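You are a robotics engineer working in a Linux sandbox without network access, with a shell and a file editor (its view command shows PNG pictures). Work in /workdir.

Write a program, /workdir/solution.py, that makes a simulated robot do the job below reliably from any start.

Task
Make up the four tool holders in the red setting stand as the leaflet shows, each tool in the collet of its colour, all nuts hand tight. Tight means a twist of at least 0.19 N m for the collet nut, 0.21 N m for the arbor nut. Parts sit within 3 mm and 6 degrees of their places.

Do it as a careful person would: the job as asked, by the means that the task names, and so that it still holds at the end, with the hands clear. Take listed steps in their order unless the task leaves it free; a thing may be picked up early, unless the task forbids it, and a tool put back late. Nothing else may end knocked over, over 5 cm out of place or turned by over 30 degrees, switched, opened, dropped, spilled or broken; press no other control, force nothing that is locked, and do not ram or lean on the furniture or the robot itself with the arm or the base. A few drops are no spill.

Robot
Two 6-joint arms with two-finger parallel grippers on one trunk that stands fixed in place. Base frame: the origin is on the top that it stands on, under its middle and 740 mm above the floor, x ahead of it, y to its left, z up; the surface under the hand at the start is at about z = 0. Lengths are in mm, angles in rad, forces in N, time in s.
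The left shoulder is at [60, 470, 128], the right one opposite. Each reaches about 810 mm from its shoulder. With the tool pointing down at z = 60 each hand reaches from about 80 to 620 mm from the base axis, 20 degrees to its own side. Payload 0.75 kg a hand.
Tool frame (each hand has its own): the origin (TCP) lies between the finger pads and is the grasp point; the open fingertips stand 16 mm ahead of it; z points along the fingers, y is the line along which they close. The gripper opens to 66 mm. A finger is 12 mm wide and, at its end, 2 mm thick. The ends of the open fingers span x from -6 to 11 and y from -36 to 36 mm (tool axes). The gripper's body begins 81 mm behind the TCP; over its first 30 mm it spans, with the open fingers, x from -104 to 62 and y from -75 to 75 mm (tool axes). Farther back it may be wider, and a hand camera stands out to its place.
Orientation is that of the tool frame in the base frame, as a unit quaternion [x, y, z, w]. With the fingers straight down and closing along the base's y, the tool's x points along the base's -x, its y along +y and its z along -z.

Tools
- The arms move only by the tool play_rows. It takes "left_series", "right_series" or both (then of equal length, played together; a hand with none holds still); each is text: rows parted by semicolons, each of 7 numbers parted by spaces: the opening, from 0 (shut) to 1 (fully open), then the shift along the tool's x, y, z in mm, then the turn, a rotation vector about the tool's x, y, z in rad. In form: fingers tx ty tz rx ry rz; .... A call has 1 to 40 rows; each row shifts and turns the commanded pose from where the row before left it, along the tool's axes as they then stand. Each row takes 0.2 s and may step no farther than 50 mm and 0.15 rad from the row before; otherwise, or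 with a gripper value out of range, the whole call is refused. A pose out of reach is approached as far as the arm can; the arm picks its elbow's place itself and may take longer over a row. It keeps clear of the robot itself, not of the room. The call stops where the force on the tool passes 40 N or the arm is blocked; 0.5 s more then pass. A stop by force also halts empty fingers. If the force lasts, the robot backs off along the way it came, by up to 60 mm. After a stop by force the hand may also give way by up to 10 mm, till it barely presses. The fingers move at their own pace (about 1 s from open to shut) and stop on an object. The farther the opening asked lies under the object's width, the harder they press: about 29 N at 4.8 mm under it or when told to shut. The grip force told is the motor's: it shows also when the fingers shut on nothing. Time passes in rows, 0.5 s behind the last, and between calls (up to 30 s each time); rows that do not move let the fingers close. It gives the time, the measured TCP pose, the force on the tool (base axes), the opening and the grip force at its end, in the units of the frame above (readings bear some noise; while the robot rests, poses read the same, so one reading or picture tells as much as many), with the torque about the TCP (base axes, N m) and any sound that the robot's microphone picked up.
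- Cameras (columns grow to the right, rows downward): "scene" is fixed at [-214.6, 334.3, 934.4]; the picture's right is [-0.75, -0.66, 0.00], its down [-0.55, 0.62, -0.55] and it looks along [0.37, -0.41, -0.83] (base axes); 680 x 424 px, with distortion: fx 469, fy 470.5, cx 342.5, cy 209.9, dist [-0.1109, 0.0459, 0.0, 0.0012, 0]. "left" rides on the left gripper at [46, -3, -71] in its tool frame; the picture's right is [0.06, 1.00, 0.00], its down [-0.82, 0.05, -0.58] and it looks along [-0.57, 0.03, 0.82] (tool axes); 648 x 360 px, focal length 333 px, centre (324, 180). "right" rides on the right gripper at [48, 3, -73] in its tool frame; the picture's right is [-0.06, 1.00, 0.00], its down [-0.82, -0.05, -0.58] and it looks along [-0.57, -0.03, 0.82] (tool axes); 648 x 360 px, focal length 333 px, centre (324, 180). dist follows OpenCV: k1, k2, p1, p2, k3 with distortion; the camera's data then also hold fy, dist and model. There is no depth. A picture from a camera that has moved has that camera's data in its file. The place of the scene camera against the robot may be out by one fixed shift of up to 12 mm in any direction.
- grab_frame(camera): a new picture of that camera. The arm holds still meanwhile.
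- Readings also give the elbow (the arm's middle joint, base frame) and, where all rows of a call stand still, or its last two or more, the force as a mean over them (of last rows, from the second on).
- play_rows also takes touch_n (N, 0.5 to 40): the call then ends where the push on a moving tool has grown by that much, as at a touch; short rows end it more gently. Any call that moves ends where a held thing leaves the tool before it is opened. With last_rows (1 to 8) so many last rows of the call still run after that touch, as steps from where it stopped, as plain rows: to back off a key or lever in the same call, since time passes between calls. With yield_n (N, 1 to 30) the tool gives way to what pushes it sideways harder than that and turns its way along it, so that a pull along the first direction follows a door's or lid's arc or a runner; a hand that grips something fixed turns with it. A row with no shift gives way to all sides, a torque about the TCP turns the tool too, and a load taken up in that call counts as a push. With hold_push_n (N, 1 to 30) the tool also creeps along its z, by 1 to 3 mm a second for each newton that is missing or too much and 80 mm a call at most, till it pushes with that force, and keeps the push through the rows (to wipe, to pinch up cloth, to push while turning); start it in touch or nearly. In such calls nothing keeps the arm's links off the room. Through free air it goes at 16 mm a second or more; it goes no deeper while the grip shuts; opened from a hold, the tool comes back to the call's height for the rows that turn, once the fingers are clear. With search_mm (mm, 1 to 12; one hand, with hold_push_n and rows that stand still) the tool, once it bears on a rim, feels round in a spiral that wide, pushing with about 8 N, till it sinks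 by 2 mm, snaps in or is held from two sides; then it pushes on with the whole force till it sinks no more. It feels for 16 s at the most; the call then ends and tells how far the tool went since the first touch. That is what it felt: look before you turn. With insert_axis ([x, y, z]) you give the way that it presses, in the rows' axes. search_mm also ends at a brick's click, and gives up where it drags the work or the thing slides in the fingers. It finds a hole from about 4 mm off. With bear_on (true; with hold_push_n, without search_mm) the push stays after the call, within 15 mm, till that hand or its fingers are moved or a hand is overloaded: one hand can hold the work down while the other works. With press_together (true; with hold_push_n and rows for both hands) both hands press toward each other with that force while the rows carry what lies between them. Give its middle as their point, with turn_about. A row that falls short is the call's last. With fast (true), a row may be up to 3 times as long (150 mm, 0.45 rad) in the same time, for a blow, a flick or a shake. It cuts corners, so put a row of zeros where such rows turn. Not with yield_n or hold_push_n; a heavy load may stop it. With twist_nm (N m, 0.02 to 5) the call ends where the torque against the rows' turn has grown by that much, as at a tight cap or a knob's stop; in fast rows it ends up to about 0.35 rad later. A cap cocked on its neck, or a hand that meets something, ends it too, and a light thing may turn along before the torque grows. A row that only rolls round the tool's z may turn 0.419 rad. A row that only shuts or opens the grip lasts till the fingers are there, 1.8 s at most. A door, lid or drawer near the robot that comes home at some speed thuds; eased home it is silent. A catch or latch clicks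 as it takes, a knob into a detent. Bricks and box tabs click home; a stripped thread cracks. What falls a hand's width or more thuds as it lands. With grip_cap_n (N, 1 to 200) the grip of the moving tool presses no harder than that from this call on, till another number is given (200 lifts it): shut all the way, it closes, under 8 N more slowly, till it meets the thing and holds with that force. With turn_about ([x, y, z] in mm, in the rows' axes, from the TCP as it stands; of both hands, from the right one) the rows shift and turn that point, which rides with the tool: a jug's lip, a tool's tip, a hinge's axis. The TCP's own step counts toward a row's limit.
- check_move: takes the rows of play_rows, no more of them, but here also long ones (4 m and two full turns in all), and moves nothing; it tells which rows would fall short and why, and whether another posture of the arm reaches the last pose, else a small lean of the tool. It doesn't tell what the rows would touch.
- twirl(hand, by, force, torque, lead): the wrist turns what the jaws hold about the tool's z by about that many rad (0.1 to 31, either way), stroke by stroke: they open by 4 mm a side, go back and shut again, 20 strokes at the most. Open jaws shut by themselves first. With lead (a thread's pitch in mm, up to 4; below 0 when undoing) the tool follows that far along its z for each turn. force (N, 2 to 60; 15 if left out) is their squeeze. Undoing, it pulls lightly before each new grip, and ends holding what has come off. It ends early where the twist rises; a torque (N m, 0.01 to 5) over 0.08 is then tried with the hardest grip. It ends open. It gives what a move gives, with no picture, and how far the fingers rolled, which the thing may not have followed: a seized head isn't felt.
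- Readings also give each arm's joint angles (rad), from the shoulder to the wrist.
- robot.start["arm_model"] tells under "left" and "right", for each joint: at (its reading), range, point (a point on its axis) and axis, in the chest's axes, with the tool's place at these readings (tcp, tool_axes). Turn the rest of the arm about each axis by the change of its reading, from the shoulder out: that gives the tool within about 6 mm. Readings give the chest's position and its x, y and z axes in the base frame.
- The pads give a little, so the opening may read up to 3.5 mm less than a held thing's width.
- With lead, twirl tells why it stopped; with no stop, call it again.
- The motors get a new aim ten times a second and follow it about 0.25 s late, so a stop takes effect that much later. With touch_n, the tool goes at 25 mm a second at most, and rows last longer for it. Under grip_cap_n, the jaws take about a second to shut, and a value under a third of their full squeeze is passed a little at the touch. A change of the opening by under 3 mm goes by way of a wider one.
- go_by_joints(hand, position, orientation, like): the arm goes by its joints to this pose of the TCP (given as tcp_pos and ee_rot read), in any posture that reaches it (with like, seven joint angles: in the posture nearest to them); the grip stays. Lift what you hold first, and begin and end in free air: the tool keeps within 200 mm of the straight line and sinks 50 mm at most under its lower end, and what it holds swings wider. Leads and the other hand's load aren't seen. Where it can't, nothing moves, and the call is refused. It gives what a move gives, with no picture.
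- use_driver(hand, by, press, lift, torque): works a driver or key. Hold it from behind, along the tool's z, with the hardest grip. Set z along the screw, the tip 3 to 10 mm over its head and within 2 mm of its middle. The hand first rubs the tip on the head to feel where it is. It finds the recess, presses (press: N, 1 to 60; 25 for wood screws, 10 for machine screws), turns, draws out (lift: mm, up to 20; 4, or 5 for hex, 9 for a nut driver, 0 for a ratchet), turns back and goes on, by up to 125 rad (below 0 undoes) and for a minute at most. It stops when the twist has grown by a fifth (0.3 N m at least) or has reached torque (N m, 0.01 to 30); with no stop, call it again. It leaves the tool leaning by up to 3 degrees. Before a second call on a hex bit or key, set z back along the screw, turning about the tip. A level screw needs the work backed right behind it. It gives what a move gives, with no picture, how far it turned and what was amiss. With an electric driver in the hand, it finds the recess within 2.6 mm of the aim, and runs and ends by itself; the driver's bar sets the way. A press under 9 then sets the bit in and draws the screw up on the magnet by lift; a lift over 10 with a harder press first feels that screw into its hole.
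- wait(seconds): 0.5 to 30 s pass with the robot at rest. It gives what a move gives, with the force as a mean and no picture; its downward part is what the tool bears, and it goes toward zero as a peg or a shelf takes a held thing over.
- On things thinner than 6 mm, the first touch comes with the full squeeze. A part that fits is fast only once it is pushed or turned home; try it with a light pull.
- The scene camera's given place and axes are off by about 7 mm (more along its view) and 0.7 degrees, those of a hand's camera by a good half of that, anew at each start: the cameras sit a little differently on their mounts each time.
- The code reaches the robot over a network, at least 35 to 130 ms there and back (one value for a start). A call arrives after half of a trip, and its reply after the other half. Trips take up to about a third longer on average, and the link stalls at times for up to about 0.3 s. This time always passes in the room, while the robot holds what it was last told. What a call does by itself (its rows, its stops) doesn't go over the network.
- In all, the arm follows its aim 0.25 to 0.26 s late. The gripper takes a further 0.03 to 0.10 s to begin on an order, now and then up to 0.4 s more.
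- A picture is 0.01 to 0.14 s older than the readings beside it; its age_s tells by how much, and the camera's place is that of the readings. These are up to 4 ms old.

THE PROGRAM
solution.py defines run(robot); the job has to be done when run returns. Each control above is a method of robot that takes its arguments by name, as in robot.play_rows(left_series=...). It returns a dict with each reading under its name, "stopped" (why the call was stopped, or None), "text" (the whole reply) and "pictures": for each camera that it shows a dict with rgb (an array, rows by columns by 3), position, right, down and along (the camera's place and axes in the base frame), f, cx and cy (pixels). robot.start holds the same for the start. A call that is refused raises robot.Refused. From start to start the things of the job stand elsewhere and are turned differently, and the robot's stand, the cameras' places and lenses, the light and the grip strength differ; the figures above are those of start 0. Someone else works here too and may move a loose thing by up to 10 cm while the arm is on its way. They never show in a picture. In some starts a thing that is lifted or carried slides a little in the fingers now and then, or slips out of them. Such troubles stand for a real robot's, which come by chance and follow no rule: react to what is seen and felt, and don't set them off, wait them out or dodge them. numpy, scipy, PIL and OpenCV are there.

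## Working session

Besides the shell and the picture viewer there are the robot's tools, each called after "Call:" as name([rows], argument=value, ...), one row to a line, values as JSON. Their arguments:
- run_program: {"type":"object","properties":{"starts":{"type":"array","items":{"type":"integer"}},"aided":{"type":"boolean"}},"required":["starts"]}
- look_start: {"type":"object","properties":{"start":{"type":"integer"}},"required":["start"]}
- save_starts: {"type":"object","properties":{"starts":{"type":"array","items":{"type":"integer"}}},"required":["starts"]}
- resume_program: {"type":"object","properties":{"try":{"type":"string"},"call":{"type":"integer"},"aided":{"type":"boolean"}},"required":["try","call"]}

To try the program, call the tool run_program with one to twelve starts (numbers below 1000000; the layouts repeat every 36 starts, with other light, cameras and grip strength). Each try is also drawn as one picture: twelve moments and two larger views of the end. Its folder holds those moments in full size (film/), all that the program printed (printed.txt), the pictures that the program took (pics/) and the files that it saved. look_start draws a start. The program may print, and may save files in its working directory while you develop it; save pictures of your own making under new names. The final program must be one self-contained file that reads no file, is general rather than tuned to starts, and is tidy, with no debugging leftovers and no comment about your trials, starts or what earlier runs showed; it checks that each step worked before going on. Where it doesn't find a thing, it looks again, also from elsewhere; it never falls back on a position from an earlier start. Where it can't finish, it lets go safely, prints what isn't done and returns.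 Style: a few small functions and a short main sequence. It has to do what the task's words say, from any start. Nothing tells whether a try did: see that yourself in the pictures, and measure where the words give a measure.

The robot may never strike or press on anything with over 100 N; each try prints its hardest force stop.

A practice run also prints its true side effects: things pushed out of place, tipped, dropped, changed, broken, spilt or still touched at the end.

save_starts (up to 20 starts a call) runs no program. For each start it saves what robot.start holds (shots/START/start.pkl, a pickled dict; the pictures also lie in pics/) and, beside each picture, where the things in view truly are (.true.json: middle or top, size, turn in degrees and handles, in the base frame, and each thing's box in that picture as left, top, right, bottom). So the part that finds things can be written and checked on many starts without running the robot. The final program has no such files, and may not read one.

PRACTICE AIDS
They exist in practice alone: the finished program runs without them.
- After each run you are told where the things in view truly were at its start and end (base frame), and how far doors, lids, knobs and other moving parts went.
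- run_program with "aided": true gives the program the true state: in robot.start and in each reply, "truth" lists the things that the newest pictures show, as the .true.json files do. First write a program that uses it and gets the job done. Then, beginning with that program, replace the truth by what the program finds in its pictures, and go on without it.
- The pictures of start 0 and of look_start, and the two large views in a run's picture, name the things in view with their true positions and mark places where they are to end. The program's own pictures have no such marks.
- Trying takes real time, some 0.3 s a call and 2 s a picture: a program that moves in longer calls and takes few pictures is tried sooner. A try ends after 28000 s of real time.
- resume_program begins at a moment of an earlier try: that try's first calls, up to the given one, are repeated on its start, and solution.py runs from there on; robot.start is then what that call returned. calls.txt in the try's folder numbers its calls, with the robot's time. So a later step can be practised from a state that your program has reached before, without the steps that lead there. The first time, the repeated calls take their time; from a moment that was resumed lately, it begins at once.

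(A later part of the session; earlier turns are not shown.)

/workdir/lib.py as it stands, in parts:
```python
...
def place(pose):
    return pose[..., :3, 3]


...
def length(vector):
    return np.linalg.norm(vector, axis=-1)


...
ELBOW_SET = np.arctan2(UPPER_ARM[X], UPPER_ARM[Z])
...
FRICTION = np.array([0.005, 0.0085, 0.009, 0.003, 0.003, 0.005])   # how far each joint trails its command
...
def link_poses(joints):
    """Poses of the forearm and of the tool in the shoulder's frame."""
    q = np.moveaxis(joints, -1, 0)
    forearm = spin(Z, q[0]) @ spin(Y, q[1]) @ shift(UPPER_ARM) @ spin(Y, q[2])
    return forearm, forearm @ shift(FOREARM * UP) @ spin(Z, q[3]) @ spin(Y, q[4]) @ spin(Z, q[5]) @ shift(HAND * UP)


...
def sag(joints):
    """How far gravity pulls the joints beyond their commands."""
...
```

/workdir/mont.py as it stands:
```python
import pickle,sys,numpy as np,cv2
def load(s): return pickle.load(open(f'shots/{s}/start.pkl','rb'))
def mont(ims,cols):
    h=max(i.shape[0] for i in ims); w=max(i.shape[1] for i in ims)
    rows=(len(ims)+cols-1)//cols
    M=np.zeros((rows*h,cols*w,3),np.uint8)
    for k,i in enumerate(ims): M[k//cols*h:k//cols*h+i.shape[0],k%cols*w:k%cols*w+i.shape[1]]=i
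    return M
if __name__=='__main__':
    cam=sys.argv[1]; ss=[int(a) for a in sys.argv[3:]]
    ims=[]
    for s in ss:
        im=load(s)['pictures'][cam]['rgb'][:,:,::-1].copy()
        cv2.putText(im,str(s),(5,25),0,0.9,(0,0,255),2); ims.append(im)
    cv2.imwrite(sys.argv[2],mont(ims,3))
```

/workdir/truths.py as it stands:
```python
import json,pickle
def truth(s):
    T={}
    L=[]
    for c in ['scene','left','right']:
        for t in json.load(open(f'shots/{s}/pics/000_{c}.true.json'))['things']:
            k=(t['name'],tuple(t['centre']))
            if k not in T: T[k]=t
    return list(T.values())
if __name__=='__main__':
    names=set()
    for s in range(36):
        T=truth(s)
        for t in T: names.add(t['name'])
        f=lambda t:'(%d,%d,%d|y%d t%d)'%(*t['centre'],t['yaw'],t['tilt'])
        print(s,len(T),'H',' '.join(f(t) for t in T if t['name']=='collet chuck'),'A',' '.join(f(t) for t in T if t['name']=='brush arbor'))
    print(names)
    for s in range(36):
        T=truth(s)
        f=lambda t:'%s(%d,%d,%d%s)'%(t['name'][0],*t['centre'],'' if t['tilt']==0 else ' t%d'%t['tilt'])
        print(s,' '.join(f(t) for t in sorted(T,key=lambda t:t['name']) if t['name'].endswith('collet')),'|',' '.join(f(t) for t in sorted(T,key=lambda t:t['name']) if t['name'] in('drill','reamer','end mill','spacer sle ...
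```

```bash
cd /workdir && cat src/e_room.py src/f_cell.py
```

```text
# ---------------------------------------------------------------- free space and travel

def box(low, high, step=15):
    """Points on the faces of a box."""
    points = grid(*[span(a, b, step) for a, b in zip(low, high)])
    return points[((points == low) | (points == high)).any(1)]


HAND_POINTS = np.vstack([box((-24, -75, -100), (24, 75, -72), 17),      # rail
                         box((36, -18, -92), (62, 18, -68), 18),        # camera
                         box((-118, -27, -134), (-45, 27, -98), 19),    # bracket
                         [(45 * np.cos(a), 45 * np.sin(a), z) for a in circle(8) for z in (-140, -180, -220)]])
FINGER_POINTS = np.array([(x, y, z) for z in (16, 8, 0, -10, -22, -35, -48, -60) for wide in [min(1, (16 - z) / 64)]
                          for x in span(-3 - 23 * wide, 9 + 17 * wide, 14) for y in span(0, 3 + 22 * wide, 14)])


def gripper_points(opening):
    """Points on the outside of the hand, in the tool's frame."""
    finger = FINGER_POINTS + [0, opening / 2, 0]
    return np.vstack([finger, finger * [1, -1, 1], HAND_POINTS])


FOREARM_POINTS = np.array([(40 * np.cos(a), 40 * np.sin(a), z) for a in circle(6) for z in span(100, 300, 50)])


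class Heights:
    """How high the table and all that stands on it rise, widened by several margins."""
    CELL, CORNER, SHAPE = 2.5, np.array([-300.0, -1000.0]), (500, 800)
    MARGINS = np.array([0, 2.5, 5, 10, 15, 25])

    def __init__(self, points):
        top = np.zeros(self.SHAPE, np.float32)
        np.maximum.at(top, self.cells(points), points[:, Z].astype(np.float32))
        top = cv2.morphologyEx(top, cv2.MORPH_CLOSE, np.ones((3, 3), np.uint8))
        layers = [top]
        for more in np.diff(self.MARGINS):
            size = 2 * int(more / self.CELL) + 1
            layers.append(cv2.dilate(layers[-1], cv2.getStructuringElement(cv2.MORPH_ELLIPSE, (size, size))) + np.float32(more))
        self.layers = np.dstack(layers)

    def cells(self, points):
        index = np.clip(np.round((points[..., :2] - self.CORNER) / self.CELL), 0, np.array(self.SHAPE) - 1).astype(int)
        return index[..., 0], index[..., 1]

    def clearance(self, points):
        """The widest margin that each set of points keeps; below zero where it touches."""
        kept = (points[..., 2:] > self.layers[self.cells(points)]).all(-2).sum(-1)
        return np.r_[-2.5, self.MARGINS][kept]

    def hides(self, eye, points):
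        """Whether something stands between the eye and each point."""
        line = points[..., None, :] + np.linspace(0.04, 0.8, 20)[:, None] * (eye - points)[..., None, :]
        return (line[..., Z] < self.layers[(*self.cells(line), 0)]).any(-1)


def disc(x, y, radius, height):
    points = grid(span(-radius, radius, 4), span(-radius, radius, 4), [height])
    return points[length(points[:, :2]) <= radius] + [x, y, 0]


def arm_clearance(arm, heights, joints, opening, load=None):
    """Clearance of the hand, the forearm and the points of a load (in the tool's frame) at each of the joints."""
    hand = gripper_points(opening) if load is None else np.vstack([gripper_points(opening), load])
    kept = []
    for first in range(0, len(joints), 200):
        forearm, tool = link_poses(joints[first:first + 200])
        points = np.concatenate([carried(arm.base @ tool, hand), carried(arm.base @ forearm, FOREARM_POINTS)], 1)
        kept.append(heights.clearance(points))
    return np.concatenate(kept) if kept else np.zeros(0)


def joint_line(corners, step=0.04):
    return np.vstack([corners[:1]] + [np.linspace(a, b, int(np.abs(b - a).max() / step) + 2)[1:] for a, b in zip(corners, corners[1:])])


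def paced(path, pace):
    """The joints of a path that lie a row apart; a pace of 1 is the full speed."""
    poses = link_poses(path)[1]
    steps = to_twist(inverse(poses[:-1]) @ poses[1:])
    effort = np.r_[0, np.cumsum(np.maximum(length(steps[:, :3]) / 0.13, length(steps[:, 3:]) / 43) + 1e-9)]
    marks = np.linspace(0, effort[-1], int(effort[-1] / pace) + 2)[1:]
    return np.transpose([np.interp(marks, effort, column) for column in path.T])


def raised(arm, joints, rise):
    """The same wrist, drawn up and in."""
    tool = arm.tool_at(joints)
    inward = unit((place(arm.base) - place(tool)) * [1, 1, 0])
    options = arm.solve(shift(rise * UP + np.arange(0, 200, 15)[:, None] * inward) @ tool)
    options = options[~np.isnan(options[:, 0])]
    return options[0] if len(options) else joints


def route(arm, heights, goal):
    """The most direct way to the joints that keeps clear of everything."""
    start = arm.joints
    load = None if arm.held is None else carried(arm.in_hand, arm.held.solid.skin[::15])
    ways = [[start, goal]]
    for rise in (40, 90, 160):
        first, last = raised(arm, start, rise), raised(arm, goal, rise)
        tucked = [np.r_[joints[0], -0.5, 1.5, joints[3:]] for joints in (first, last)]
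        ways += [[start, first, last, goal], [start, first, raised(arm, (first + last) / 2, rise), last, goal],
                 [start, first, *tucked, last, goal]]
    best, best_shortfall = None, np.inf
    for corners in ways:
        path = joint_line(np.array(corners))
        kept = arm_clearance(arm, heights, path, max(arm.gap, arm.opening), load)
        tool = place(arm.tool_at(path))
        wanted = np.minimum(25, np.minimum(kept[0] + length(tool - tool[0]) / 5, kept[-1] + length(tool - tool[-1]) / 5))
        shortfall = np.maximum(wanted - 5 - kept, 0).sum() + 100 * np.sum(kept < min(0, kept[0], kept[-1]))
        if shortfall < best_shortfall:
            best, best_shortfall = path, shortfall
        if shortfall == 0:
            break
    if best_shortfall >= 100:
        raise Trouble("no free way for the %s arm" % arm.side)
    return best


def travel(arm, heights, goal, pace=1.0):
    drift = -sag(arm.reading) - arm.bias
    arm.bias, arm.command = arm.bias + drift, arm.command + drift
    if arm.follow(paced(route(arm, heights, goal), pace))["stopped"]:
        raise Trouble("the %s arm was stopped on its way" % arm.side)


# ---------------------------------------------------------------- the work cell

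PARKED = np.array([0.0, -0.55, 1.45, 0.0, 1.75, 0.0])
TRUNK = disc(0, 0, 55, 900)


class Cell:
    """What is known of the table: the stand, the things on it and the obstacles."""

    def __init__(self, robot):
        self.arms = [Arm(robot, "left"), Arm(robot, "right")]
        self.stand, self.board, self.rack = None, None, None
        self.sightings = []
        self.things = []
        unknown = grid(span(-100, 800, 4), span(-800, 800, 4), [170])
        unknown[unknown[:, X] > 450, Z] = 290
        self.fixtures, self.unknown = {}, unknown
        self.stations = {arm: view_stations(arm) for arm in self.arms}

    def pot_pose(self, number):
        return self.stand @ shift([0, (1.5 - number) * POT_PITCH, 0])

    def pots(self):
        return [] if self.stand is None else [Thing("pot", POT, self.pot_pose(number)) for number in range(4)]

    def rack_pots(self):
        places = [] if self.rack is None else grid([-0.5, 0.5], [-0.5, 0.5], [0]) * RACK_PITCH
        return [Thing("rack", RACK_POT, self.rack @ shift(point)) for point in places]

    def around(self, without=()):
        """All known solids."""
        return self.pots() + self.rack_pots() + [thing for thing in self.things if thing not in without]

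    def on_board(self, point):
        return self.board is not None and (np.abs(carried(inverse(self.board), point[None])[0, :2]) < BOARD_SIZE / 2).all()

    def heights(self, without=(), cautious=True):
        points = [TRUNK, *self.fixtures.values()] + [disc(*place(arm.base)[:2], 100, 80) for arm in self.arms]
        points += [self.unknown] if cautious else []
        return Heights(np.vstack(points + [thing.skin() for thing in self.around(without)]))

    def use(self, arm):
        """Parks the other arm."""
        for other in self.arms:
            if other is not arm and np.abs(other.joints - PARKED)[:3].max() > 0.25:
                travel(other, self.heights(), np.r_[PARKED[:5], np.clip(other.joints[5], -1.5, 1.5)])

    def look_from(self, arm, joints):
        self.use(arm)
        travel(arm, self.heights(), joints)
        return arm.look()


def view_stations(arm):
    """A spread of joints at which the arm's camera looks down on the table."""
    rng = np.random.default_rng(1)
    count = 30000
    eye = rng.uniform([0, -150, 240], [560, 750, 480], (count, 3)) * [1, arm.sign, 1]
    along = unit(np.c_[rng.normal(0, 0.5, (count, 2)), -np.ones(count)])
    joints = arm.solve(pointing(eye, along) @ spin(Z, rng.uniform(-np.pi, np.pi, count)) @ inverse(arm.mount))
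    return joints[(np.abs(joints[:, 3]) < 1.3) & (np.abs(joints[:, 0]) < 1.7)][:2500]


def coverage(arm, joints, points, border=25):
    """For each of the joints, which points the camera would show, and from how far."""
    seen = carried(inverse(arm.tool_at(joints) @ arm.mount), points)
    free = cv2.erode(arm.lens.between_fingers(arm.mount, arm.gap).astype(np.uint8), np.ones((border, border), np.uint8))
    return lookup(free, arm.lens.project(seen)) > 0, length(seen)


def free_stations(cell, arm):
    stations = cell.stations[arm]
    return stations[arm_clearance(arm, cell.heights(), stations, OPEN) >= 25]


def effort(arm, joints):
    """Rough time that the arm needs to get to the joints."""
    return (np.abs(joints - arm.joints) * [2, 1.5, 1.5, 1.4, 1.4, 1.4]).max(-1)


# ---------------------------------------------------------------- calibration on the stand

def guess_stand(view):
    """The pose of the stand that best explains the red in a view, and how well it does (0 to 1)."""
    red = view.mask("red")
    solid = np.minimum.reduce([cv2.blur(view.plan(red * view.free, height), (19, 19)) for height in (35, 55, 80)])
    options = grid(span(150, 450, 4), span(-350, 350, 4), np.radians(span(-24, 24, 3)))
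    pots = options[:, None, :2] + POT_PITCH * np.arange(-1.5, 2)[:, None] * np.c_[-np.sin(options[:, 2]), np.cos(options[:, 2])][:, None]
    values = solid[plan_cells(pots)]
    score = (values.mean(1) + values.min(1)) / 2
    x, y, yaw = options[score.argmax()]
    return shift([x, y, 0]) @ spin(Z, yaw), score.max()


def aligned_to_red(view, stand, pots, most=70):
    """The stand's pose, swung about the camera till its outline covers the red in the picture."""
    expected = np.zeros((HEIGHT + 2 * most, WIDTH + 2 * most), np.float32)
    for pot in pots:
        cv2.fillConvexPoly(expected, cv2.convexHull((view.project(pot.skin()[::7]) + most).astype(np.int32)), 1)
    match = cv2.matchTemplate(expected, (2 * view.mask("red") - 1) * view.free, cv2.TM_CCORR)
    down, right = (most - np.array(np.unravel_index(match.argmax(), match.shape))) / view.arm.lens.focal
    return view.pose @ spin(Y, right) @ spin(X, -down) @ inverse(view.pose) @ stand


def sight_stand(cell, view, guess):
    """Measures the stand from the camera and, if that worked, corrects the calibration with it."""
    pots = [pot.at(guess @ inverse(cell.stand) @ pot.pose) for pot in cell.pots()]
    start = aligned_to_red(view, guess, pots)
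    pots = [pot.at(start @ inverse(guess) @ pot.pose) for pot in pots]
    pose, information, share = fit_edges([view], pots, [], start, doubt_of(0.08, 25), (14, 9, 6, 4, 2.5, 2))
    if share < 0.45:
        return False
    cell.sightings.append((view.arm, view.reading, inverse(view.pose) @ pose, np.linalg.inv(information + 1e-4 * np.eye(6))))
    adjust_calibration(cell)
    return True


def adjust_calibration(cell):
    """Fits both arms' errors and the stand's place to all sightings."""
    usual = np.tile(np.r_[[0.035] * 6, [0.007] * 3, [6.0] * 3, [1.0] * 3], 2)
    groups = []
    for arm in cell.arms:
        own = [sighting[1:] for sighting in cell.sightings if sighting[0] is arm]
        if own:
            readings, seen, doubts = map(np.array, zip(*own))
            ahead = arm.tool_at(readings + arm.offsets) @ arm.mount @ seen
            nudges = [to_twist(inverse(ahead) @ arm.tool_at(readings + arm.offsets + nudge) @ arm.mount @ seen) for nudge in 0.0007 * np.eye(6)]
            doubts = doubts + np.einsum("kni,knj->nij", nudges, nudges) + doubt_of(0.0005, 0.15)
            groups.append((arm, readings, inverse(seen), np.linalg.inv(np.linalg.cholesky(doubts))))

    def misfit(values):
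        for number, arm in enumerate(cell.arms):
            arm.set_errors(values[15 * number:15 * number + 15])
        cell.stand = shift([*values[30:32], 0]) @ spin(Z, values[32])
        misses = [values[:30] / usual]
        for arm, readings, unseen, whiten in groups:
            twists = to_twist(unseen @ inverse(arm.tool_at(readings + arm.offsets) @ arm.mount) @ cell.stand)
            miss = np.einsum("nij,nj->ni", whiten, twists)
            misses.append((miss / (1 + (miss ** 2).sum(1, keepdims=True) / 50) ** 0.35).ravel())
        return np.concatenate(misses)

    start = np.r_[cell.arms[0].errors, cell.arms[1].errors, place(cell.stand)[:2], np.arctan2(cell.stand[1, 0], cell.stand[0, 0])]
    misfit(least_squares(misfit, start, x_scale=np.r_[usual, 20, 20, 0.05], max_nfev=40, ftol=1e-5).x)


def first_sight(cell, arm):
    """Finds the stand with an arm that is not calibrated yet."""
    stations = free_stations(cell, arm)
    for _ in range(6):
        if cell.stand is None:
            wanted = grid([230, 300, 370], span(-330, 330, 30), [50])
        else:
            wanted = carried(cell.stand, grid([-50, 50], span(-180, 180, 30), [15, 85]))
        shown, distance = coverage(arm, stations, wanted)
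        best = np.argmax(shown.mean(1) - distance.mean(1) / 2000 - effort(arm, stations) / 100)
        view = cell.look_from(arm, stations[best])
        stations = stations[length(stations - stations[best]) > 0.6]
        arm.lens.balance([view])
        guess, score = guess_stand(view)
        known = cell.stand
        cell.stand = guess if known is None else known
        if score > 0.45 and sight_stand(cell, view, guess):
            return view
        cell.stand = known
    raise Trouble("the %s camera does not find the stand" % arm.side)


def calibrate(cell, arm, count=9):
    """Looks at the stand from postures that differ as much as possible. Returns the views."""
    views = [first_sight(cell, arm)]
    stations, tried = free_stations(cell, arm), [arm.joints]
    while len(views) < count:
        if len(tried) > 2 * count:
            raise Trouble("the %s arm cannot be calibrated" % arm.side)
        shown, distance = coverage(arm, stations, np.vstack([pot.skin()[::300] for pot in cell.pots()]))
        novelty = np.min([length((stations - joints) * [2, 1.5, 1.5, 1, 1.2, 0.5]) for joints in tried], axis=0)
        worth = np.minimum(novelty, 0.5 * len(views) + 0.3) * np.minimum(shown.mean(1), 0.8) ** 2 / distance.mean(1)
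        tried.append(stations[np.argmax(worth / (1 + effort(arm, stations) / 15))])
        view = cell.look_from(arm, tried[-1])
        if sight_stand(cell, view, cell.stand):
            views.append(view)
    arm.lens.balance(views)
    return views


# ---------------------------------------------------------------- survey

TABLE_POINTS = grid(span(0, 700, 35), span(-780, 660, 35), [20])


def well_seen(arm, joints, points):
    """For each of the joints, which points the camera shows from near enough and from above."""
    shown, distance = coverage(arm, joints, points, 41)
    height = place(arm.tool_at(joints) @ arm.mount)[:, 2:] - points[:, Z]
    return shown & (distance < 520) & (height > 0.62 * distance)


def sweep(cell, arm, points, worth, least):
    """Yields views of the points, the most rewarding first, while any promises more than the least worth."""
    stations = free_stations(cell, arm)[:700]
    seen = well_seen(arm, stations, points)
    while True:
        heights, gains = cell.heights(cautious=False), seen @ worth / (1 + effort(arm, stations) / 12)
        best = np.argsort(-gains)[:25]
        clear = [seen[k] & ~heights.hides(place(arm.tool_at(stations[k]) @ arm.mount), points) for k in best]
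        choice = np.argmax([gains[k] * (c @ worth) / (seen[k] @ worth + 1e-9) for k, c in zip(best, clear)])
        if clear[choice] @ worth < least:
            return
        worth[clear[choice]] *= 0.15
        seen[best[choice]] = False
        yield cell.look_from(arm, stations[best[choice]])
```

```bash
cd /workdir && cat src/g_find.py dev/hooks.py dev/r2.py off.py show.py
```

```text
# ---------------------------------------------------------------- finding the fixtures

BOARD_TOP = 24.0
BOARD_SIZE = np.array([260.0, 244.0])
TOOL_HOLES = np.array([[108.0, y, 8] for y in (-72, 0, 72)])
LEAFLET_LEAN, LEAFLET_WIDTH, LEAFLET_HEIGHT = np.radians(30), 420.0, 268.0


def slab(pose, low, high, top):
    return carried(pose, grid(span(low[X], high[X], 3), span(low[Y], high[Y], 3), [top]))


def printed_points(views):
    """Places of the small features that several views share beyond the stand."""
    sift, features, points = cv2.SIFT_create(600), [], [np.zeros((0, 3))]
    for view in views:
        beyond = view.on_level(np.dstack(np.indices((HEIGHT, WIDTH))[::-1]), 0)[..., X] > 420
        keys, looks = sift.detectAndCompute(cv2.cvtColor(view.rgb, cv2.COLOR_RGB2GRAY), (beyond & view.free).astype(np.uint8))
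        if len(keys) < 20:
            continue
        rays, looks = view.rays(np.array([key.pt for key in keys])), unit(looks)
        for eye, other_rays, other_looks in features:
            alike = looks @ other_looks.T
            match = alike.argmax(1)
            mutual = (alike.argmax(0)[match] == np.arange(len(match))) & (alike.max(1) > 0.85)
            own, other = rays[mutual], other_rays[match[mutual]]
            normal = np.cross(own, other)
            reach = (np.cross(eye - view.eye, other) * normal).sum(1) / (length(normal) ** 2 + 1e-12)
            meet = (np.abs(unit(normal) @ (eye - view.eye)) < 2) & (length(normal) > 0.15) & (reach > 50)
            points.append((view.eye + reach[:, None] * own)[meet])
        features.append((view.eye, rays, looks))
    return np.vstack(points)


def find_leaflet(views):
    """Points on top of the leaflet and its prop, or None."""
    points = printed_points(views)
    points = points[(np.abs(points - [580, 0, 145]) < [220, 650, 130]).all(1)]
    on_sheet, best = points[:0], None
    for yaw in np.radians(span(-30, 30, 0.5)):
        turned = carried(spin(Z, -yaw), points)
        foot = turned[:, X] - np.tan(LEAFLET_LEAN) * turned[:, Z]
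        line = np.convolve(np.bincount(np.clip(foot, 0, 999).astype(int), minlength=9), np.ones(5), "same").argmax()
        if np.sum(np.abs(foot - line) < 3) > len(on_sheet):
            on_sheet, best = turned[np.abs(foot - line) < 3], spin(Z, yaw) @ shift([line, 0, 0])
    if len(on_sheet) < 40:
        return None
    across = np.sort(on_sheet[:, Y])
    first = np.argmax(np.searchsorted(across, across + LEAFLET_WIDTH - 20) - np.arange(len(across)))
    across = across[(across >= across[first]) & (across < across[first] + LEAFLET_WIDTH - 20)]
    cover = grid(span(-4, 230, 3), span(across[-2] - LEAFLET_WIDTH + 5, across[1] + LEAFLET_WIDTH - 5, 3), [0])
    cover[:, Z] = np.clip((cover[:, X] + 4) / np.tan(LEAFLET_LEAN), 6, LEAFLET_HEIGHT)
    return carried(best, cover)


def consensus(views, images, height):
    """The mean of the views' images on a level, steep and near views counting most, and the weight behind it."""
    rows, columns = np.ogrid[:PLAN_SHAPE[0], :PLAN_SHAPE[1]]
    total, weights = 0, 1e-6
    for view, image in zip(views, images):
        below, drop = (view.eye[:2] - PLAN_CORNER) / PLAN_CELL, (view.eye[Z] - height) / PLAN_CELL
        weight = (drop ** 2 / ((rows - below[X]) ** 2 + (columns - below[Y]) ** 2 + drop ** 2)).astype(np.float32) ** 3
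        total = total + view.plan(image * view.free, height) * weight
        weights = weights + view.plan(view.free, height) * weight
    return (total / weights).astype(np.float32), weights


def find_board(views):
    """The pose of the wooden board, or None."""
    wood, weight = consensus(views, (view.mask("wood") for view in views), BOARD_TOP)
    gain = ((wood - 0.35) * (weight > 0.02)).astype(np.float32)
    best, best_score = None, 0.2 * BOARD_SIZE.prod() / PLAN_CELL ** 2
    for yaw in np.radians(span(-44, 44, 1)):
        outline = carried(spin(Z, yaw), np.array([[-1, -1, 0], [1, -1, 0], [1, 1, 0], [-1, 1, 0]]) * np.r_[BOARD_SIZE / 2, 0])
        shape = cv2.fillConvexPoly(np.zeros((181, 181), np.float32), np.round(outline[:, [Y, X]] / PLAN_CELL + 90).astype(np.int32), 1)
        score = cv2.filter2D(gain, -1, shape, borderType=cv2.BORDER_CONSTANT) * BOARD_SIZE.prod() / PLAN_CELL ** 2 / shape.sum()
        if score.max() > best_score:
            best, best_score = shift(plan_points(score == score.max(), 0)[0]) @ spin(Z, yaw), score.max()
    return best


def find_rack(views):
    """The pose of the rack of white pots, or None."""
    bright, weight = consensus(views, (np.minimum(view.hsv(view.rgb)[..., 2], 1.15) * view.mask("white") for view in views), RACK_POT.top)
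    radius = np.hypot(*np.ogrid[-20:21, -20:21]) * PLAN_CELL
    bands = [((radius > low) & (radius < high)).astype(np.float32) for low, high in ((10, 15), (19, 25), (29, 35))]
    inner, rim, outer = (cv2.filter2D(bright, -1, band / band.sum()) for band in bands)
    rims = (rim - np.maximum(inner, outer)) * (weight > 0.05)
    places = plan_points((rims > 0.1) & (rims == cv2.dilate(rims, np.ones((3, 3)))), 0)
    corners = grid([0, RACK_PITCH], [0, RACK_PITCH], [0])
    poses = (shift(places)[:, None] @ spin(Z, circle(240))).reshape(-1, 4, 4)
    scores = np.sort(rims[plan_cells(carried(poses, corners))], 1)[:, 1:].mean(1)
    return poses[scores.argmax()] @ shift([RACK_PITCH / 2, RACK_PITCH / 2, 0]) if np.any(scores > 0.12) else None


# ---------------------------------------------------------------- finding the parts

def marks(view, kind):
    """Pixels that may show the mark of a kind of part."""
    level, radius = 30.0, kind.mark_radius / PLAN_CELL
    image = -np.minimum(view.hsv(view.rgb)[..., 2], 1.2) if kind.mark == "hole" else view.mask(kind.mark)
    plan, seen = view.plan(image * view.free, level), view.plan(view.free, level)
    inner, outer = (cv2.GaussianBlur(plan, (0, 0), k * radius) / (cv2.GaussianBlur(seen, (0, 0), k * radius) + 1e-3) for k in (0.65, 1.3))
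    contrast = (inner - outer) * (seen > 0.99)
    size = 2 * int(max(radius, 4)) + 1
    return view.project(plan_points((contrast > 0.11) & (contrast == cv2.dilate(contrast, np.ones((size, size)))), level))


def colour_fit(views, thing, others):
    """How well the views show the thing's materials where they should be (0 to 1)."""
    fits = []
    for view in views:
        pixels = view.project(thing.skin()[::len(thing.solid.skin) // 400 + 1])
        pixels = pixels[view.shows(pixels)]
        _, which, _, material = first_hits([thing] + others, view.eye, view.rays(pixels))
        telling = (which == 0) & (material > NAMES.index("steel"))
        if telling.any():
            fits.extend(likeness(view.hsv(sample(view.rgb, pixels[telling][None]))[0], material[telling]))
    return np.mean(fits) if len(fits) > 3 else 0.5


def fitted(views, thing, others, doubt, windows):
    """The thing moved onto its edges, and how well it then matches the views (0 to 1)."""
    middle = thing.pose @ shift(thing.solid.middle * UP)
    pose, _, share = fit_edges(views, [thing], others, middle, doubt, windows)
    thing = thing.at(pose @ shift(-thing.solid.middle * UP))
    return thing, share * min(1.0, colour_fit(views, thing, others) / 0.7)


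def resting_doubt(thing):
    """How far off a first guess at a resting thing may be."""
    if abs(thing.axis[Z]) > 0.95:
        return doubt_of(0.03, [8, 8, 3])
    return doubt_of([0.2, 0.12, 0.01], [5, 8, 8])


def guesses(cell, view, kind, pixel, unusual):
    """Poses in which a part could rest with its mark at the pixel: the usual ones, or the others."""
    solid, around = kind.solid, [(np.cos(a), np.sin(a), 0) for a in circle(18)]
    lying = [(axis, solid.radius) for axis in around]
    standing = [(UP, kind.mark_height - solid.bottom)]
    if kind.name in HOLDERS:
        leaning = [(unit(axis + rise * UP), height) for axis in around for rise, height in ((-0.3, 30), (0.4, 35), (1.1, 60))]
        ways = leaning + [(UP, RACK_POT.top + 11)] if unusual else lying
    elif kind.name in CUTTERS:
        ways = lying if unusual else [(UP, kind.mark_height + TOOL_HOLES[0, Z] - BOARD_TOP)]
    else:
        ways = lying + [(-UP, solid.top - kind.mark_height)] if unusual else standing
    poses = []
    for axis, height in ways:
        point = view.on_level(pixel, height + BOARD_TOP)
        if not cell.on_board(point):
            point = view.on_level(pixel, height)
        poses.append(pointing(point - kind.mark_height * np.asarray(axis), axis))
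    return [Thing(kind.name, solid, pose) for pose in poses]


def best_guess(view, options, others):
    """Fits all the options roughly and the best of them closely."""
    pixel = view.arm.lens.focal / length(options[0].centre - view.eye)
    for windows, keep in (((max(4, 6 * pixel),), 4), ((max(3, 4 * pixel), 2.5, 2), 1)):
        results = sorted((fitted([view], thing, others, resting_doubt(thing), windows) for thing in options), key=lambda r: -r[1])
        options = [thing for thing, _ in results[:keep]]
    return results[0]


def views_of(thing, views, heights, count=3):
    """The nearest views that show most of a thing."""
    points = thing.skin()[::len(thing.solid.skin) // 30]
    good = [view for view in views if view.eye[Z] > 0.5 * length(view.eye - thing.centre)
            and np.mean(view.shows(view.project(points)) & ~heights.hides(view.eye, points + 3 * UP)) > 0.6]
    return sorted(good, key=lambda view: length(view.eye - thing.centre))[:count]


def recognise(cell, views, kind, known, unusual=False):
    """Parts of a kind in the views, apart from the known things: pairs of thing and match, the best first."""
    heights = cell.heights(without=cell.things, cautious=False)
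    spots = [(view, pixel, view.on_level(pixel, 30)) for view in views for pixel in marks(view, kind)]
    found, failed = [], []
    for view, pixel, point in sorted(spots, key=lambda spot: length(spot[2] - spot[0].eye) ** 2 / spot[0].eye[Z]):
        taken = known + [thing for thing, match in found if match > 0.45]
        if first_hits(taken, view.eye, view.rays(pixel + grid([-3, 0, 3], [-3, 0, 3])))[1].min() >= 0:
            continue
        if heights.hides(view.eye, point + 10 * UP) and not unusual or sum(length(point - other) < 15 for other in failed) > 1:
            continue
        failed.append(point)
        thing, match = best_guess(view, guesses(cell, view, kind, pixel, unusual), known)
        if match > 0.25:
            found.append(fitted(views_of(thing, views, heights) or [view], thing, known, resting_doubt(thing), (4, 2.5, 2)))
    return sorted(found, key=lambda result: -result[1])


# ---- development hooks
import pickle as _pk, time as _time, os as _os
np.set_printoptions(suppress=True, linewidth=200, precision=2)
_LOG=open('log.txt','w'); _T=[0.0]; _N=[0]; _CALLS=[0]; _TRUTH=[None]; _MOV=[]
def dbg(*a):
    print('[%6.1f c%d p%d]'%(_T[0],_CALLS[0],_N[0]),*a,file=_LOG,flush=True)
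class Spy:
    def __init__(s,robot): s._r=robot; s.start=robot.start; s.Refused=robot.Refused; _TRUTH[0]=robot.start.get('truth')
    def __getattr__(s,name):
        f=getattr(s._r,name)
        def call(**kw):
            r=f(**kw); _CALLS[0]+=1; _T[0]=r.get('t',_T[0])
            if r.get('truth'): _TRUTH[0]=r['truth']
            if name!='grab_frame' and (name!='play_rows' or len(kw)>1 or r['stopped']):
                side=kw.get('hand') or ('left' if 'left_series' in kw else 'right')
                dbg('  CALL',name,{k:v for k,v in kw.items() if 'series' not in k},'stopped',r['stopped'],'|',short(r,side))
            elif name=='play_rows' and ('ound' in r['text'] or 'heard' in r['text']): dbg('  SOUND',short(r,'left' if 'left_series' in kw else 'right'))
            return r
        return call
def short(r,side):
    keep=[l for l in r['text'].split('\n') if not l.startswith(('left_','right_','chest','t:'))]
    return ' '.join(keep)[:420]+' F%s T%s gap %s'%(r.get(side+'_wrist_force'),r.get(side+'_ft_torque'),r.get(side+'_finger_gap'))
_look=Arm.look
def look(s):
    v=_look(s); v.n=_N[0]; _N[0]+=1
    _os.makedirs('v',exist_ok=True); cv2.imwrite('v/%03d.png'%v.n,v.rgb[...,::-1])
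    _pk.dump(dict(side=s.side,reading=v.reading,gap=v.gap,errors=s.errors,built_mount=s.built_mount,shoulder=s.built_shoulder,grey=s.lens.grey,truth=_TRUTH[0],t=_T[0],call=_CALLS[0],
                  held=None if s.held is None else (s.held.name,s.in_hand)),open('v/%03d.pkl'%v.n,'wb'))
    return v
Arm.look=look
_follow=Arm.follow
def follow(s,path,free=True,**kw):
    q0=s.reading; r=_follow(s,path,free,**kw)
    _MOV.append((s.side,q0,np.array(path)-s.offsets,s.command.copy(),s.reading,s.bias.copy(),free,s.held is not None)); return r
Arm.follow=follow
_fit=fit_edges
def save(name,obj): _pk.dump(obj,open(name+'.pkl','wb'))
def run(robot):
    robot=Spy(robot); cell=Cell(robot); t0=_time.process_time()
    global fit_edges
    def fit_edges(*a):
        r=_fit(*a); dbg('fit share %.2f'%r[2],to_twist(inverse(a[3])@r[0])); return r
    try:
        views=[]
        for arm in cell.arms: views+=calibrate(cell,arm,10)
        for arm in cell.arms: dbg(arm.side,np.degrees(arm.errors[:9]),arm.errors[9:],place(cell.stand),arm.lens.grey,_time.process_time()-t0)
        save('cal',([a.errors for a in cell.arms],cell.stand,[(s[0].side,)+s[1:] for s in cell.sightings],[a.lens.grey for a in cell.arms]))
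        worth=np.ones(len(TABLE_POINTS)); H=cell.heights(cautious=False)
        worth[H.hides(np.array([300,0,5000.]),TABLE_POINTS)]=0
        for v in views:
            v.update(); worth[well_seen(v.arm,(v.reading+v.arm.offsets)[None],TABLE_POINTS)[0]&~H.hides(v.eye,TABLE_POINTS)]*=0.15
        for arm in cell.arms[::-1]:
            for v in sweep(cell,arm,TABLE_POINTS,worth,14): dbg('sweep',arm.side,worth.sum())
            for g in (45,25,10):
                arm.set_opening(g); arm.look()
            arm.set_opening(66)
        save('mov',_MOV); save('worth',worth)
    except Trouble as e: print(e)
    print(_T,_N,_time.process_time()-t0)
import pickle,glob,re,os,time
from lib import *
from mont import load,mont
from truths import truth
np.set_printoptions(suppress=True,precision=2,linewidth=200)
def open_run(run):
    s=int(run.split('start')[1]); d='runs/'+run
    class R: start=load(s%36)
    cell=Cell(R); err,cell.stand,sg,greys=pickle.load(open(d+'/cal.pkl','rb')); views=[]
    arms={a.side:a for a in cell.arms}
    P=[pickle.load(open(f,'rb')) for f in sorted(glob.glob(d+'/v/*.pkl'))]
    for p in P: a=arms[p['side']]; a.built_mount,a.built_shoulder=p['built_mount'],p['shoulder']
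    for a,e,g in zip(cell.arms,err,greys): a.set_errors(e); a.lens.grey=g
    cell.sightings=[(arms[x[0]],)+tuple(x[1:]) for x in sg]
    for i,p in enumerate(P):
        v=View(arms[p['side']],cv2.imread(d+'/v/%03d.png'%i)[...,::-1].copy(),p['reading'],p['gap']); v.n=i; v.info=p; views.append(v)
    return cell,views
NM={'collet chuck':'chuck','brush arbor':'arbor','spacer sleeve':'spacer','deburring brush':'brush','brush washer':'washer'}
def true_thing(t):
    so=KINDS[NM.get(t['name'],t['name'])].solid; a,b=np.radians([t['yaw'],t['tilt']]); ax=np.array([np.cos(a)*np.sin(b),np.sin(a)*np.sin(b),np.cos(b)])
    return Thing(NM.get(t['name'],t['name']),so,pointing(np.array(t['centre'])-so.middle*ax,ax))
def true_things(s): return [true_thing(t) for t in truth(s) if NM.get(t['name'],t['name']) in KINDS]
def draw(view,things,others=(),im=None,col=(0,255,0)):
    im=view.rgb[...,::-1].copy() if im is None else im
    for t in things:
        p,_,_=visible_edges(view,[t],[o for o in others if o is not t])
        for u in view.project(p): im[int(round(u[1])),int(round(u[0]))]=col
    return im
def crop(view,im,thing,size=200,R=None):
    c=view.project(thing.centre); r=(R or thing.solid.bound*1.25)*332.6/length(thing.centre-view.eye); k=size/2/r
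    return cv2.warpAffine(im,np.array([[k,0,size/2-k*c[0]],[0,k,size/2-k*c[1]]]),(size,size),flags=cv2.INTER_CUBIC)
import sys,glob,cv2
from mont import mont
d=glob.glob('runs/%s'%sys.argv[1])[0]; idx=[]
for a in sys.argv[2:]:
    idx+=list(range(int(a.split('-')[0]),int(a.split('-')[1])+1)) if '-' in a else [int(a)]
ims=[]
for i in idx:
    im=cv2.imread(d+'/v/%03d.png'%i); cv2.putText(im,str(i),(5,25),0,0.8,(0,0,255),2); ims.append(im)
cv2.imwrite('tmp/a.png',mont(ims,3 if len(ims)>4 else min(2,len(ims))))
```

View /workdir/start0/pics/000_scene.png

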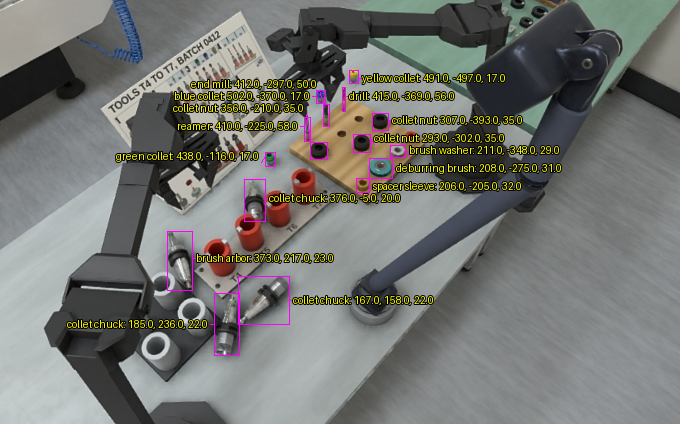

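```bash
cd /workdir && cat > t20.py <<'EOF'
from off import *
R=[]
for s in range(12):
    for side,q0,path,cmd,q,bias,free,held in pickle.load(open('runs/011_start%d/mov.pkl'%s,'rb')):
        p=np.vstack([q0,path]); lead=np.zeros(6)
        for st in np.diff(p,axis=0): lead=np.where(np.abs(st)>0.001,np.sign(st),lead)
        R.append((s,side=='left',q,cmd,lead,np.abs(p[-1]-p[-2]),path[-1]))
S,L,Q,C,D,V,G=map(np.array,zip(*R)); print(len(Q))
print('open-loop joint err rms',np.sqrt(((Q-G)**2).mean(0))*1000)
e=length(place(link_poses(Q)[1])-place(link_poses(G)[1])); print('pos err',np.percentile(e,[50,90,99]))
lag=Q-C
q=Q.T
upper, fore = np.sin(q[1] + ELBOW_SET), np.sin(q[1] + q[2])
pitch = np.cos(q[1] + q[2]) * np.cos(q[3]) * np.sin(q[4]) + fore * np.cos(q[4])
tilt=fore*np.cos(q[3])*np.cos(q[4])+np.cos(q[1]+q[2])*np.sin(q[4])
roll=-fore*np.sin(q[3])*np.sin(q[4])
T=link_poses(Q)[1]
for j,F in enumerate([[],[upper,fore,pitch],[fore,pitch],[roll],[tilt],[T[:,2,1]]]):
    A=np.array([-D[:,j]]+F+[np.ones(len(Q))]).T; ok=V[:,j]>0.01
    c=np.linalg.lstsq(A[ok],lag[ok,j],rcond=None)[0]; r=(lag[:,j]-A@c)
    print(j,c*1000,'rms',r[ok].std()*1000,'mad',np.median(np.abs(r[ok]))*1000,'per start friction',np.array([np.median((-r*D[:,j])[ok&(S==s)]) for s in range(12)])*1000)
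EOF
python t20.py
```

```text
413
open-loop joint err rms [10.21  9.73 15.65  9.59  9.75  9.64]
pos err [3.54 6.3  9.28]
0 [ 5.54 -0.19] rms 10.215928239100979 mad 5.391529241033248 per start friction [ 1.73 -2.64 -2.24 -2.29 -2.01 -1.14 -1.4  -5.49  0.22 -1.12  0.88  0.09]
1 [  9.75  14.93  19.41   3.58 -11.55] rms 9.552318759731369 mad 4.962074464844715 per start friction [ 1.16  2.56 -1.54 -0.26 -0.27 -0.84  0.05 -3.7   1.71 -0.59 -3.29 -0.85]
2 [13.28 21.93  5.24 -9.88] rms 15.281135404671756 mad 7.061678010655884 per start friction [ 3.46  1.84 -1.08 -1.99 -4.54  2.13 -2.11 -3.03  1.2  -1.94 -4.   -1.9 ]
3 [ 8.23  2.18 -0.26] rms 8.410689556923597 mad 4.46684537173799 per start friction [-2.51  1.26 -0.18 -1.61  1.36 -1.9  -0.99  0.75  3.11  3.08  0.14 -0.03]
4 [ 6.2   0.87 -0.22] rms 9.094721682834473 mad 4.992857807975566 per start friction [-1.35  1.47 -0.77 -0.88  0.57 -0.83 -1.59 -1.16 -1.69  1.57  0.8   0.43]
5 [ 7.3   1.77 -0.59] rms 9.46936191530916 mad 5.018822200100744 per start friction [-0.07  2.36 -2.   -0.88  0.39  0.92  2.43 -0.74  1.05 -0.12  1.38  0.65]
```

```bash
cd /workdir && cat >> t20.py <<'EOF'
np.set_printoptions(precision=1)
m=(S==3)&L
for a,b,c,d in zip((lag+D*FRICTION-sag(Q))[m]*1000,Q[m],V[m],place(link_poses(Q)[1])[m]-place(link_poses(G)[1])[m]): print(a,'q',b,'v',c*100,d)
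EOF
python t20.py | tail -22; sed -n 1,60p dev/e2.py
```

```text
pos err [3.54 6.3  9.28]
0 [ 5.54 -0.19] rms 10.215928239100979 mad 5.391529241033248 per start friction [ 1.73 -2.64 -2.24 -2.29 -2.01 -1.14 -1.4  -5.49  0.22 -1.12  0.88  0.09]
1 [  9.75  14.93  19.41   3.58 -11.55] rms 9.552318759731369 mad 4.962074464844715 per start friction [ 1.16  2.56 -1.54 -0.26 -0.27 -0.84  0.05 -3.7   1.71 -0.59 -3.29 -0.85]
2 [13.28 21.93  5.24 -9.88] rms 15.281135404671756 mad 7.061678010655884 per start friction [ 3.46  1.84 -1.08 -1.99 -4.54  2.13 -2.11 -3.03  1.2  -1.94 -4.   -1.9 ]
3 [ 8.23  2.18 -0.26] rms 8.410689556923597 mad 4.46684537173799 per start friction [-2.51  1.26 -0.18 -1.61  1.36 -1.9  -0.99  0.75  3.11  3.08  0.14 -0.03]
4 [ 6.2   0.87 -0.22] rms 9.094721682834473 mad 4.992857807975566 per start friction [-1.35  1.47 -0.77 -0.88  0.57 -0.83 -1.59 -1.16 -1.69  1.57  0.8   0.43]
5 [ 7.3   1.77 -0.59] rms 9.46936191530916 mad 5.018822200100744 per start friction [-0.07  2.36 -2.   -0.88  0.39  0.92  2.43 -0.74  1.05 -0.12  1.38  0.65]
[-5.  -2.  -1.8  4.9  2.1 -8.8] q [-0.6 -0.5  1.8 -0.1  1.8  0.4] v [ 0.3  3.9  3.7  1.5  0.3 11.5] [-0.6  0.4  0.8]
[ -0.3  -0.2   5.9 -11.3  -9.1   0.4] q [-1.3  0.   1.7  0.7  1.5  1.1] v [4.5 3.6 0.5 5.3 2.1 4.8] [-1.8 -0.8 -3.2]
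[ -2.8   7.6 -10.7   4.4   5.6   5.4] q [-0.8  0.1  1.4 -0.1  1.9  0.3] v [4.4 0.7 3.  6.5 3.8 7.8] [ 1.1 -1.3  0.3]
[-1.1 -0.1 -2.9  4.1 -3.7 -0.6] q [-0.2 -0.4  2.2 -1.   1.2 -1.1] v [ 0.2  1.8 12.2  3.6  9.  11. ] [1.  0.1 0.4]
[ 16.7  -8.6  -8.1 -21.3   3.9  20.1] q [-1.4 -0.6  2.1 -0.1  0.9 -2.1] v [20.8  3.3  1.  15.8  6.3 18.7] [1.7 0.7 6. ]
[-6.7 -4.4  8.8  3.  -9.7 -9.9] q [-1.2  0.5  0.9  0.3  1.8 -2.9] v [ 1.6  9.3 10.4  3.5  7.7  6.4] [-2.  -1.6 -0.3]
[ 47.2 -30.4  -0.6   2.2  46.6   2.4] q [ 1.3 -0.9  2.5 -1.2  2.2 -1.2] v [ 0.   7.  17.7  0.   0.   0. ] [-5.8 -3.6  1.3]
[ 12.2   5.6 -12.4   2.4   8.9  15.5] q [-1.2  0.8  0.4  0.7  2.1  1.5] v [ 1.2 13.9 13.9  0.2  0.8  1. ] [4.7 3.5 0.5]
[  6.3  -0.4  -3.2   7.6 -13.3  -3.2] q [-1.  -0.6  2.1  0.1  0.9  2.8] v [ 2.2 13.6 15.7  5.5 11.7 12.2] [ 3.5 -0.2  3.5]
[  3.5   6.1   7.8   8.3 -14.3   9.6] q [ 0.  -0.   1.3 -0.4  2.   2.8] v [11.3  6.5  9.   5.6 13.1  0.7] [ 3.6  2.1 -4.7]
[ -3.4  -1.7  -4.1 -12.2   7.   -2.6] q [-0.9  0.5  0.7 -0.   1.9  2.8] v [0.1 5.1 3.9 0.2 9.  0.5] [-3.9 -1.6  1.9]
[-9.  -1.8 -6.7  2.1  0.9 -3.8] q [-0.  -0.6  1.4 -0.1  1.8  1.5] v [5.1 6.1 4.6 0.3 0.7 7.8] [-0.9 -1.6  2.5]
[11.4  1.  15.  -5.  -9.3  2.5] q [0.4 0.  1.2 0.1 1.5 2.6] v [ 4.8  8.   4.1  2.3  3.5 15. ] [-0.7  4.  -5.2]
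[-2.1 -3.7 13.2 -0.1 -8.   1.8] q [-0.1  0.2  1.   0.4  1.6  1.6] v [ 8.1  3.7  3.9  5.9  1.9 19.3] [-0.  -1.  -2.3]
[ -9.2 -12.    0.1  -3.    8.4 -12.3] q [ 0.8 -0.6  1.9  0.4  2.   1.4] v [8.1 7.4 8.5 0.4 4.3 2. ] [-0.8 -3.7  1.7]
CAM={'left':np.array([47,-3,-72.]),'right':np.array([47,3,-73.])}
def feasible(A,T,q0=None):
    q=A.q() if q0 is None else q0
    for P in A.line(T):
        q,e=A.k.ik(P,q)
        if e>0.1 or np.any(q<A.k.rng[:,0]+0.1) or np.any(q>A.k.rng[:,1]-0.1) or q[2]<0.35 or abs(q[4])<0.3: return False
    return True
def run(robot):
    rs=np.random.RandomState(1)
    L,R=Arm(robot,'left'),Arm(robot,'right')
    L.go(pose(ori(),[300,450,300]))
    for A,targets,n in ((R,[(295,-70,60),(295,-30,60),(290,30,60),(310,-300,24),(300,-170,40)],36),(L,[(290,130,60),(290,60,60),(290,0,60)],26)):
        A.go(pose(ori(),[300,-200 if A is R else 200,260]))
        k=0
        while k<n:
            tg=np.array(targets[k%len(targets)],float)
            yaw=rs.uniform(-70,120)*(1 if A is R else -1); pitch=rs.choice([0,0,rs.uniform(-35,35)]); 
            Rm=ori(yaw,pitch)
            Rm=Rm@rot([np.radians(rs.choice([0,rs.uniform(-25,25)])),0,0])
            d=Rm@np.array([-0.42,0,0.9])
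            p=tg-d*rs.uniform(190,330)-Rm@CAM[A.side]
            T=pose(Rm,p)
            if p[2]<150 or p[0]>400 or p[0]<170 or not feasible(A,T): continue
            A.play(A.line(T)+[T]*4)
            q,e=A.k.ik(T,A.q())
            if np.abs(A.q()-q).max()>0.05: print('off',k,np.round(A.q()-q,3),np.round(q,2)); A.go(T)
            A.snap(k); A.log[-1]['qc']=q; k+=1
        A.go(pose(ori(),[300,-450 if A is R else 450,300]))
    pickle.dump(R.log+L.log,open('log.pkl','wb'))
```

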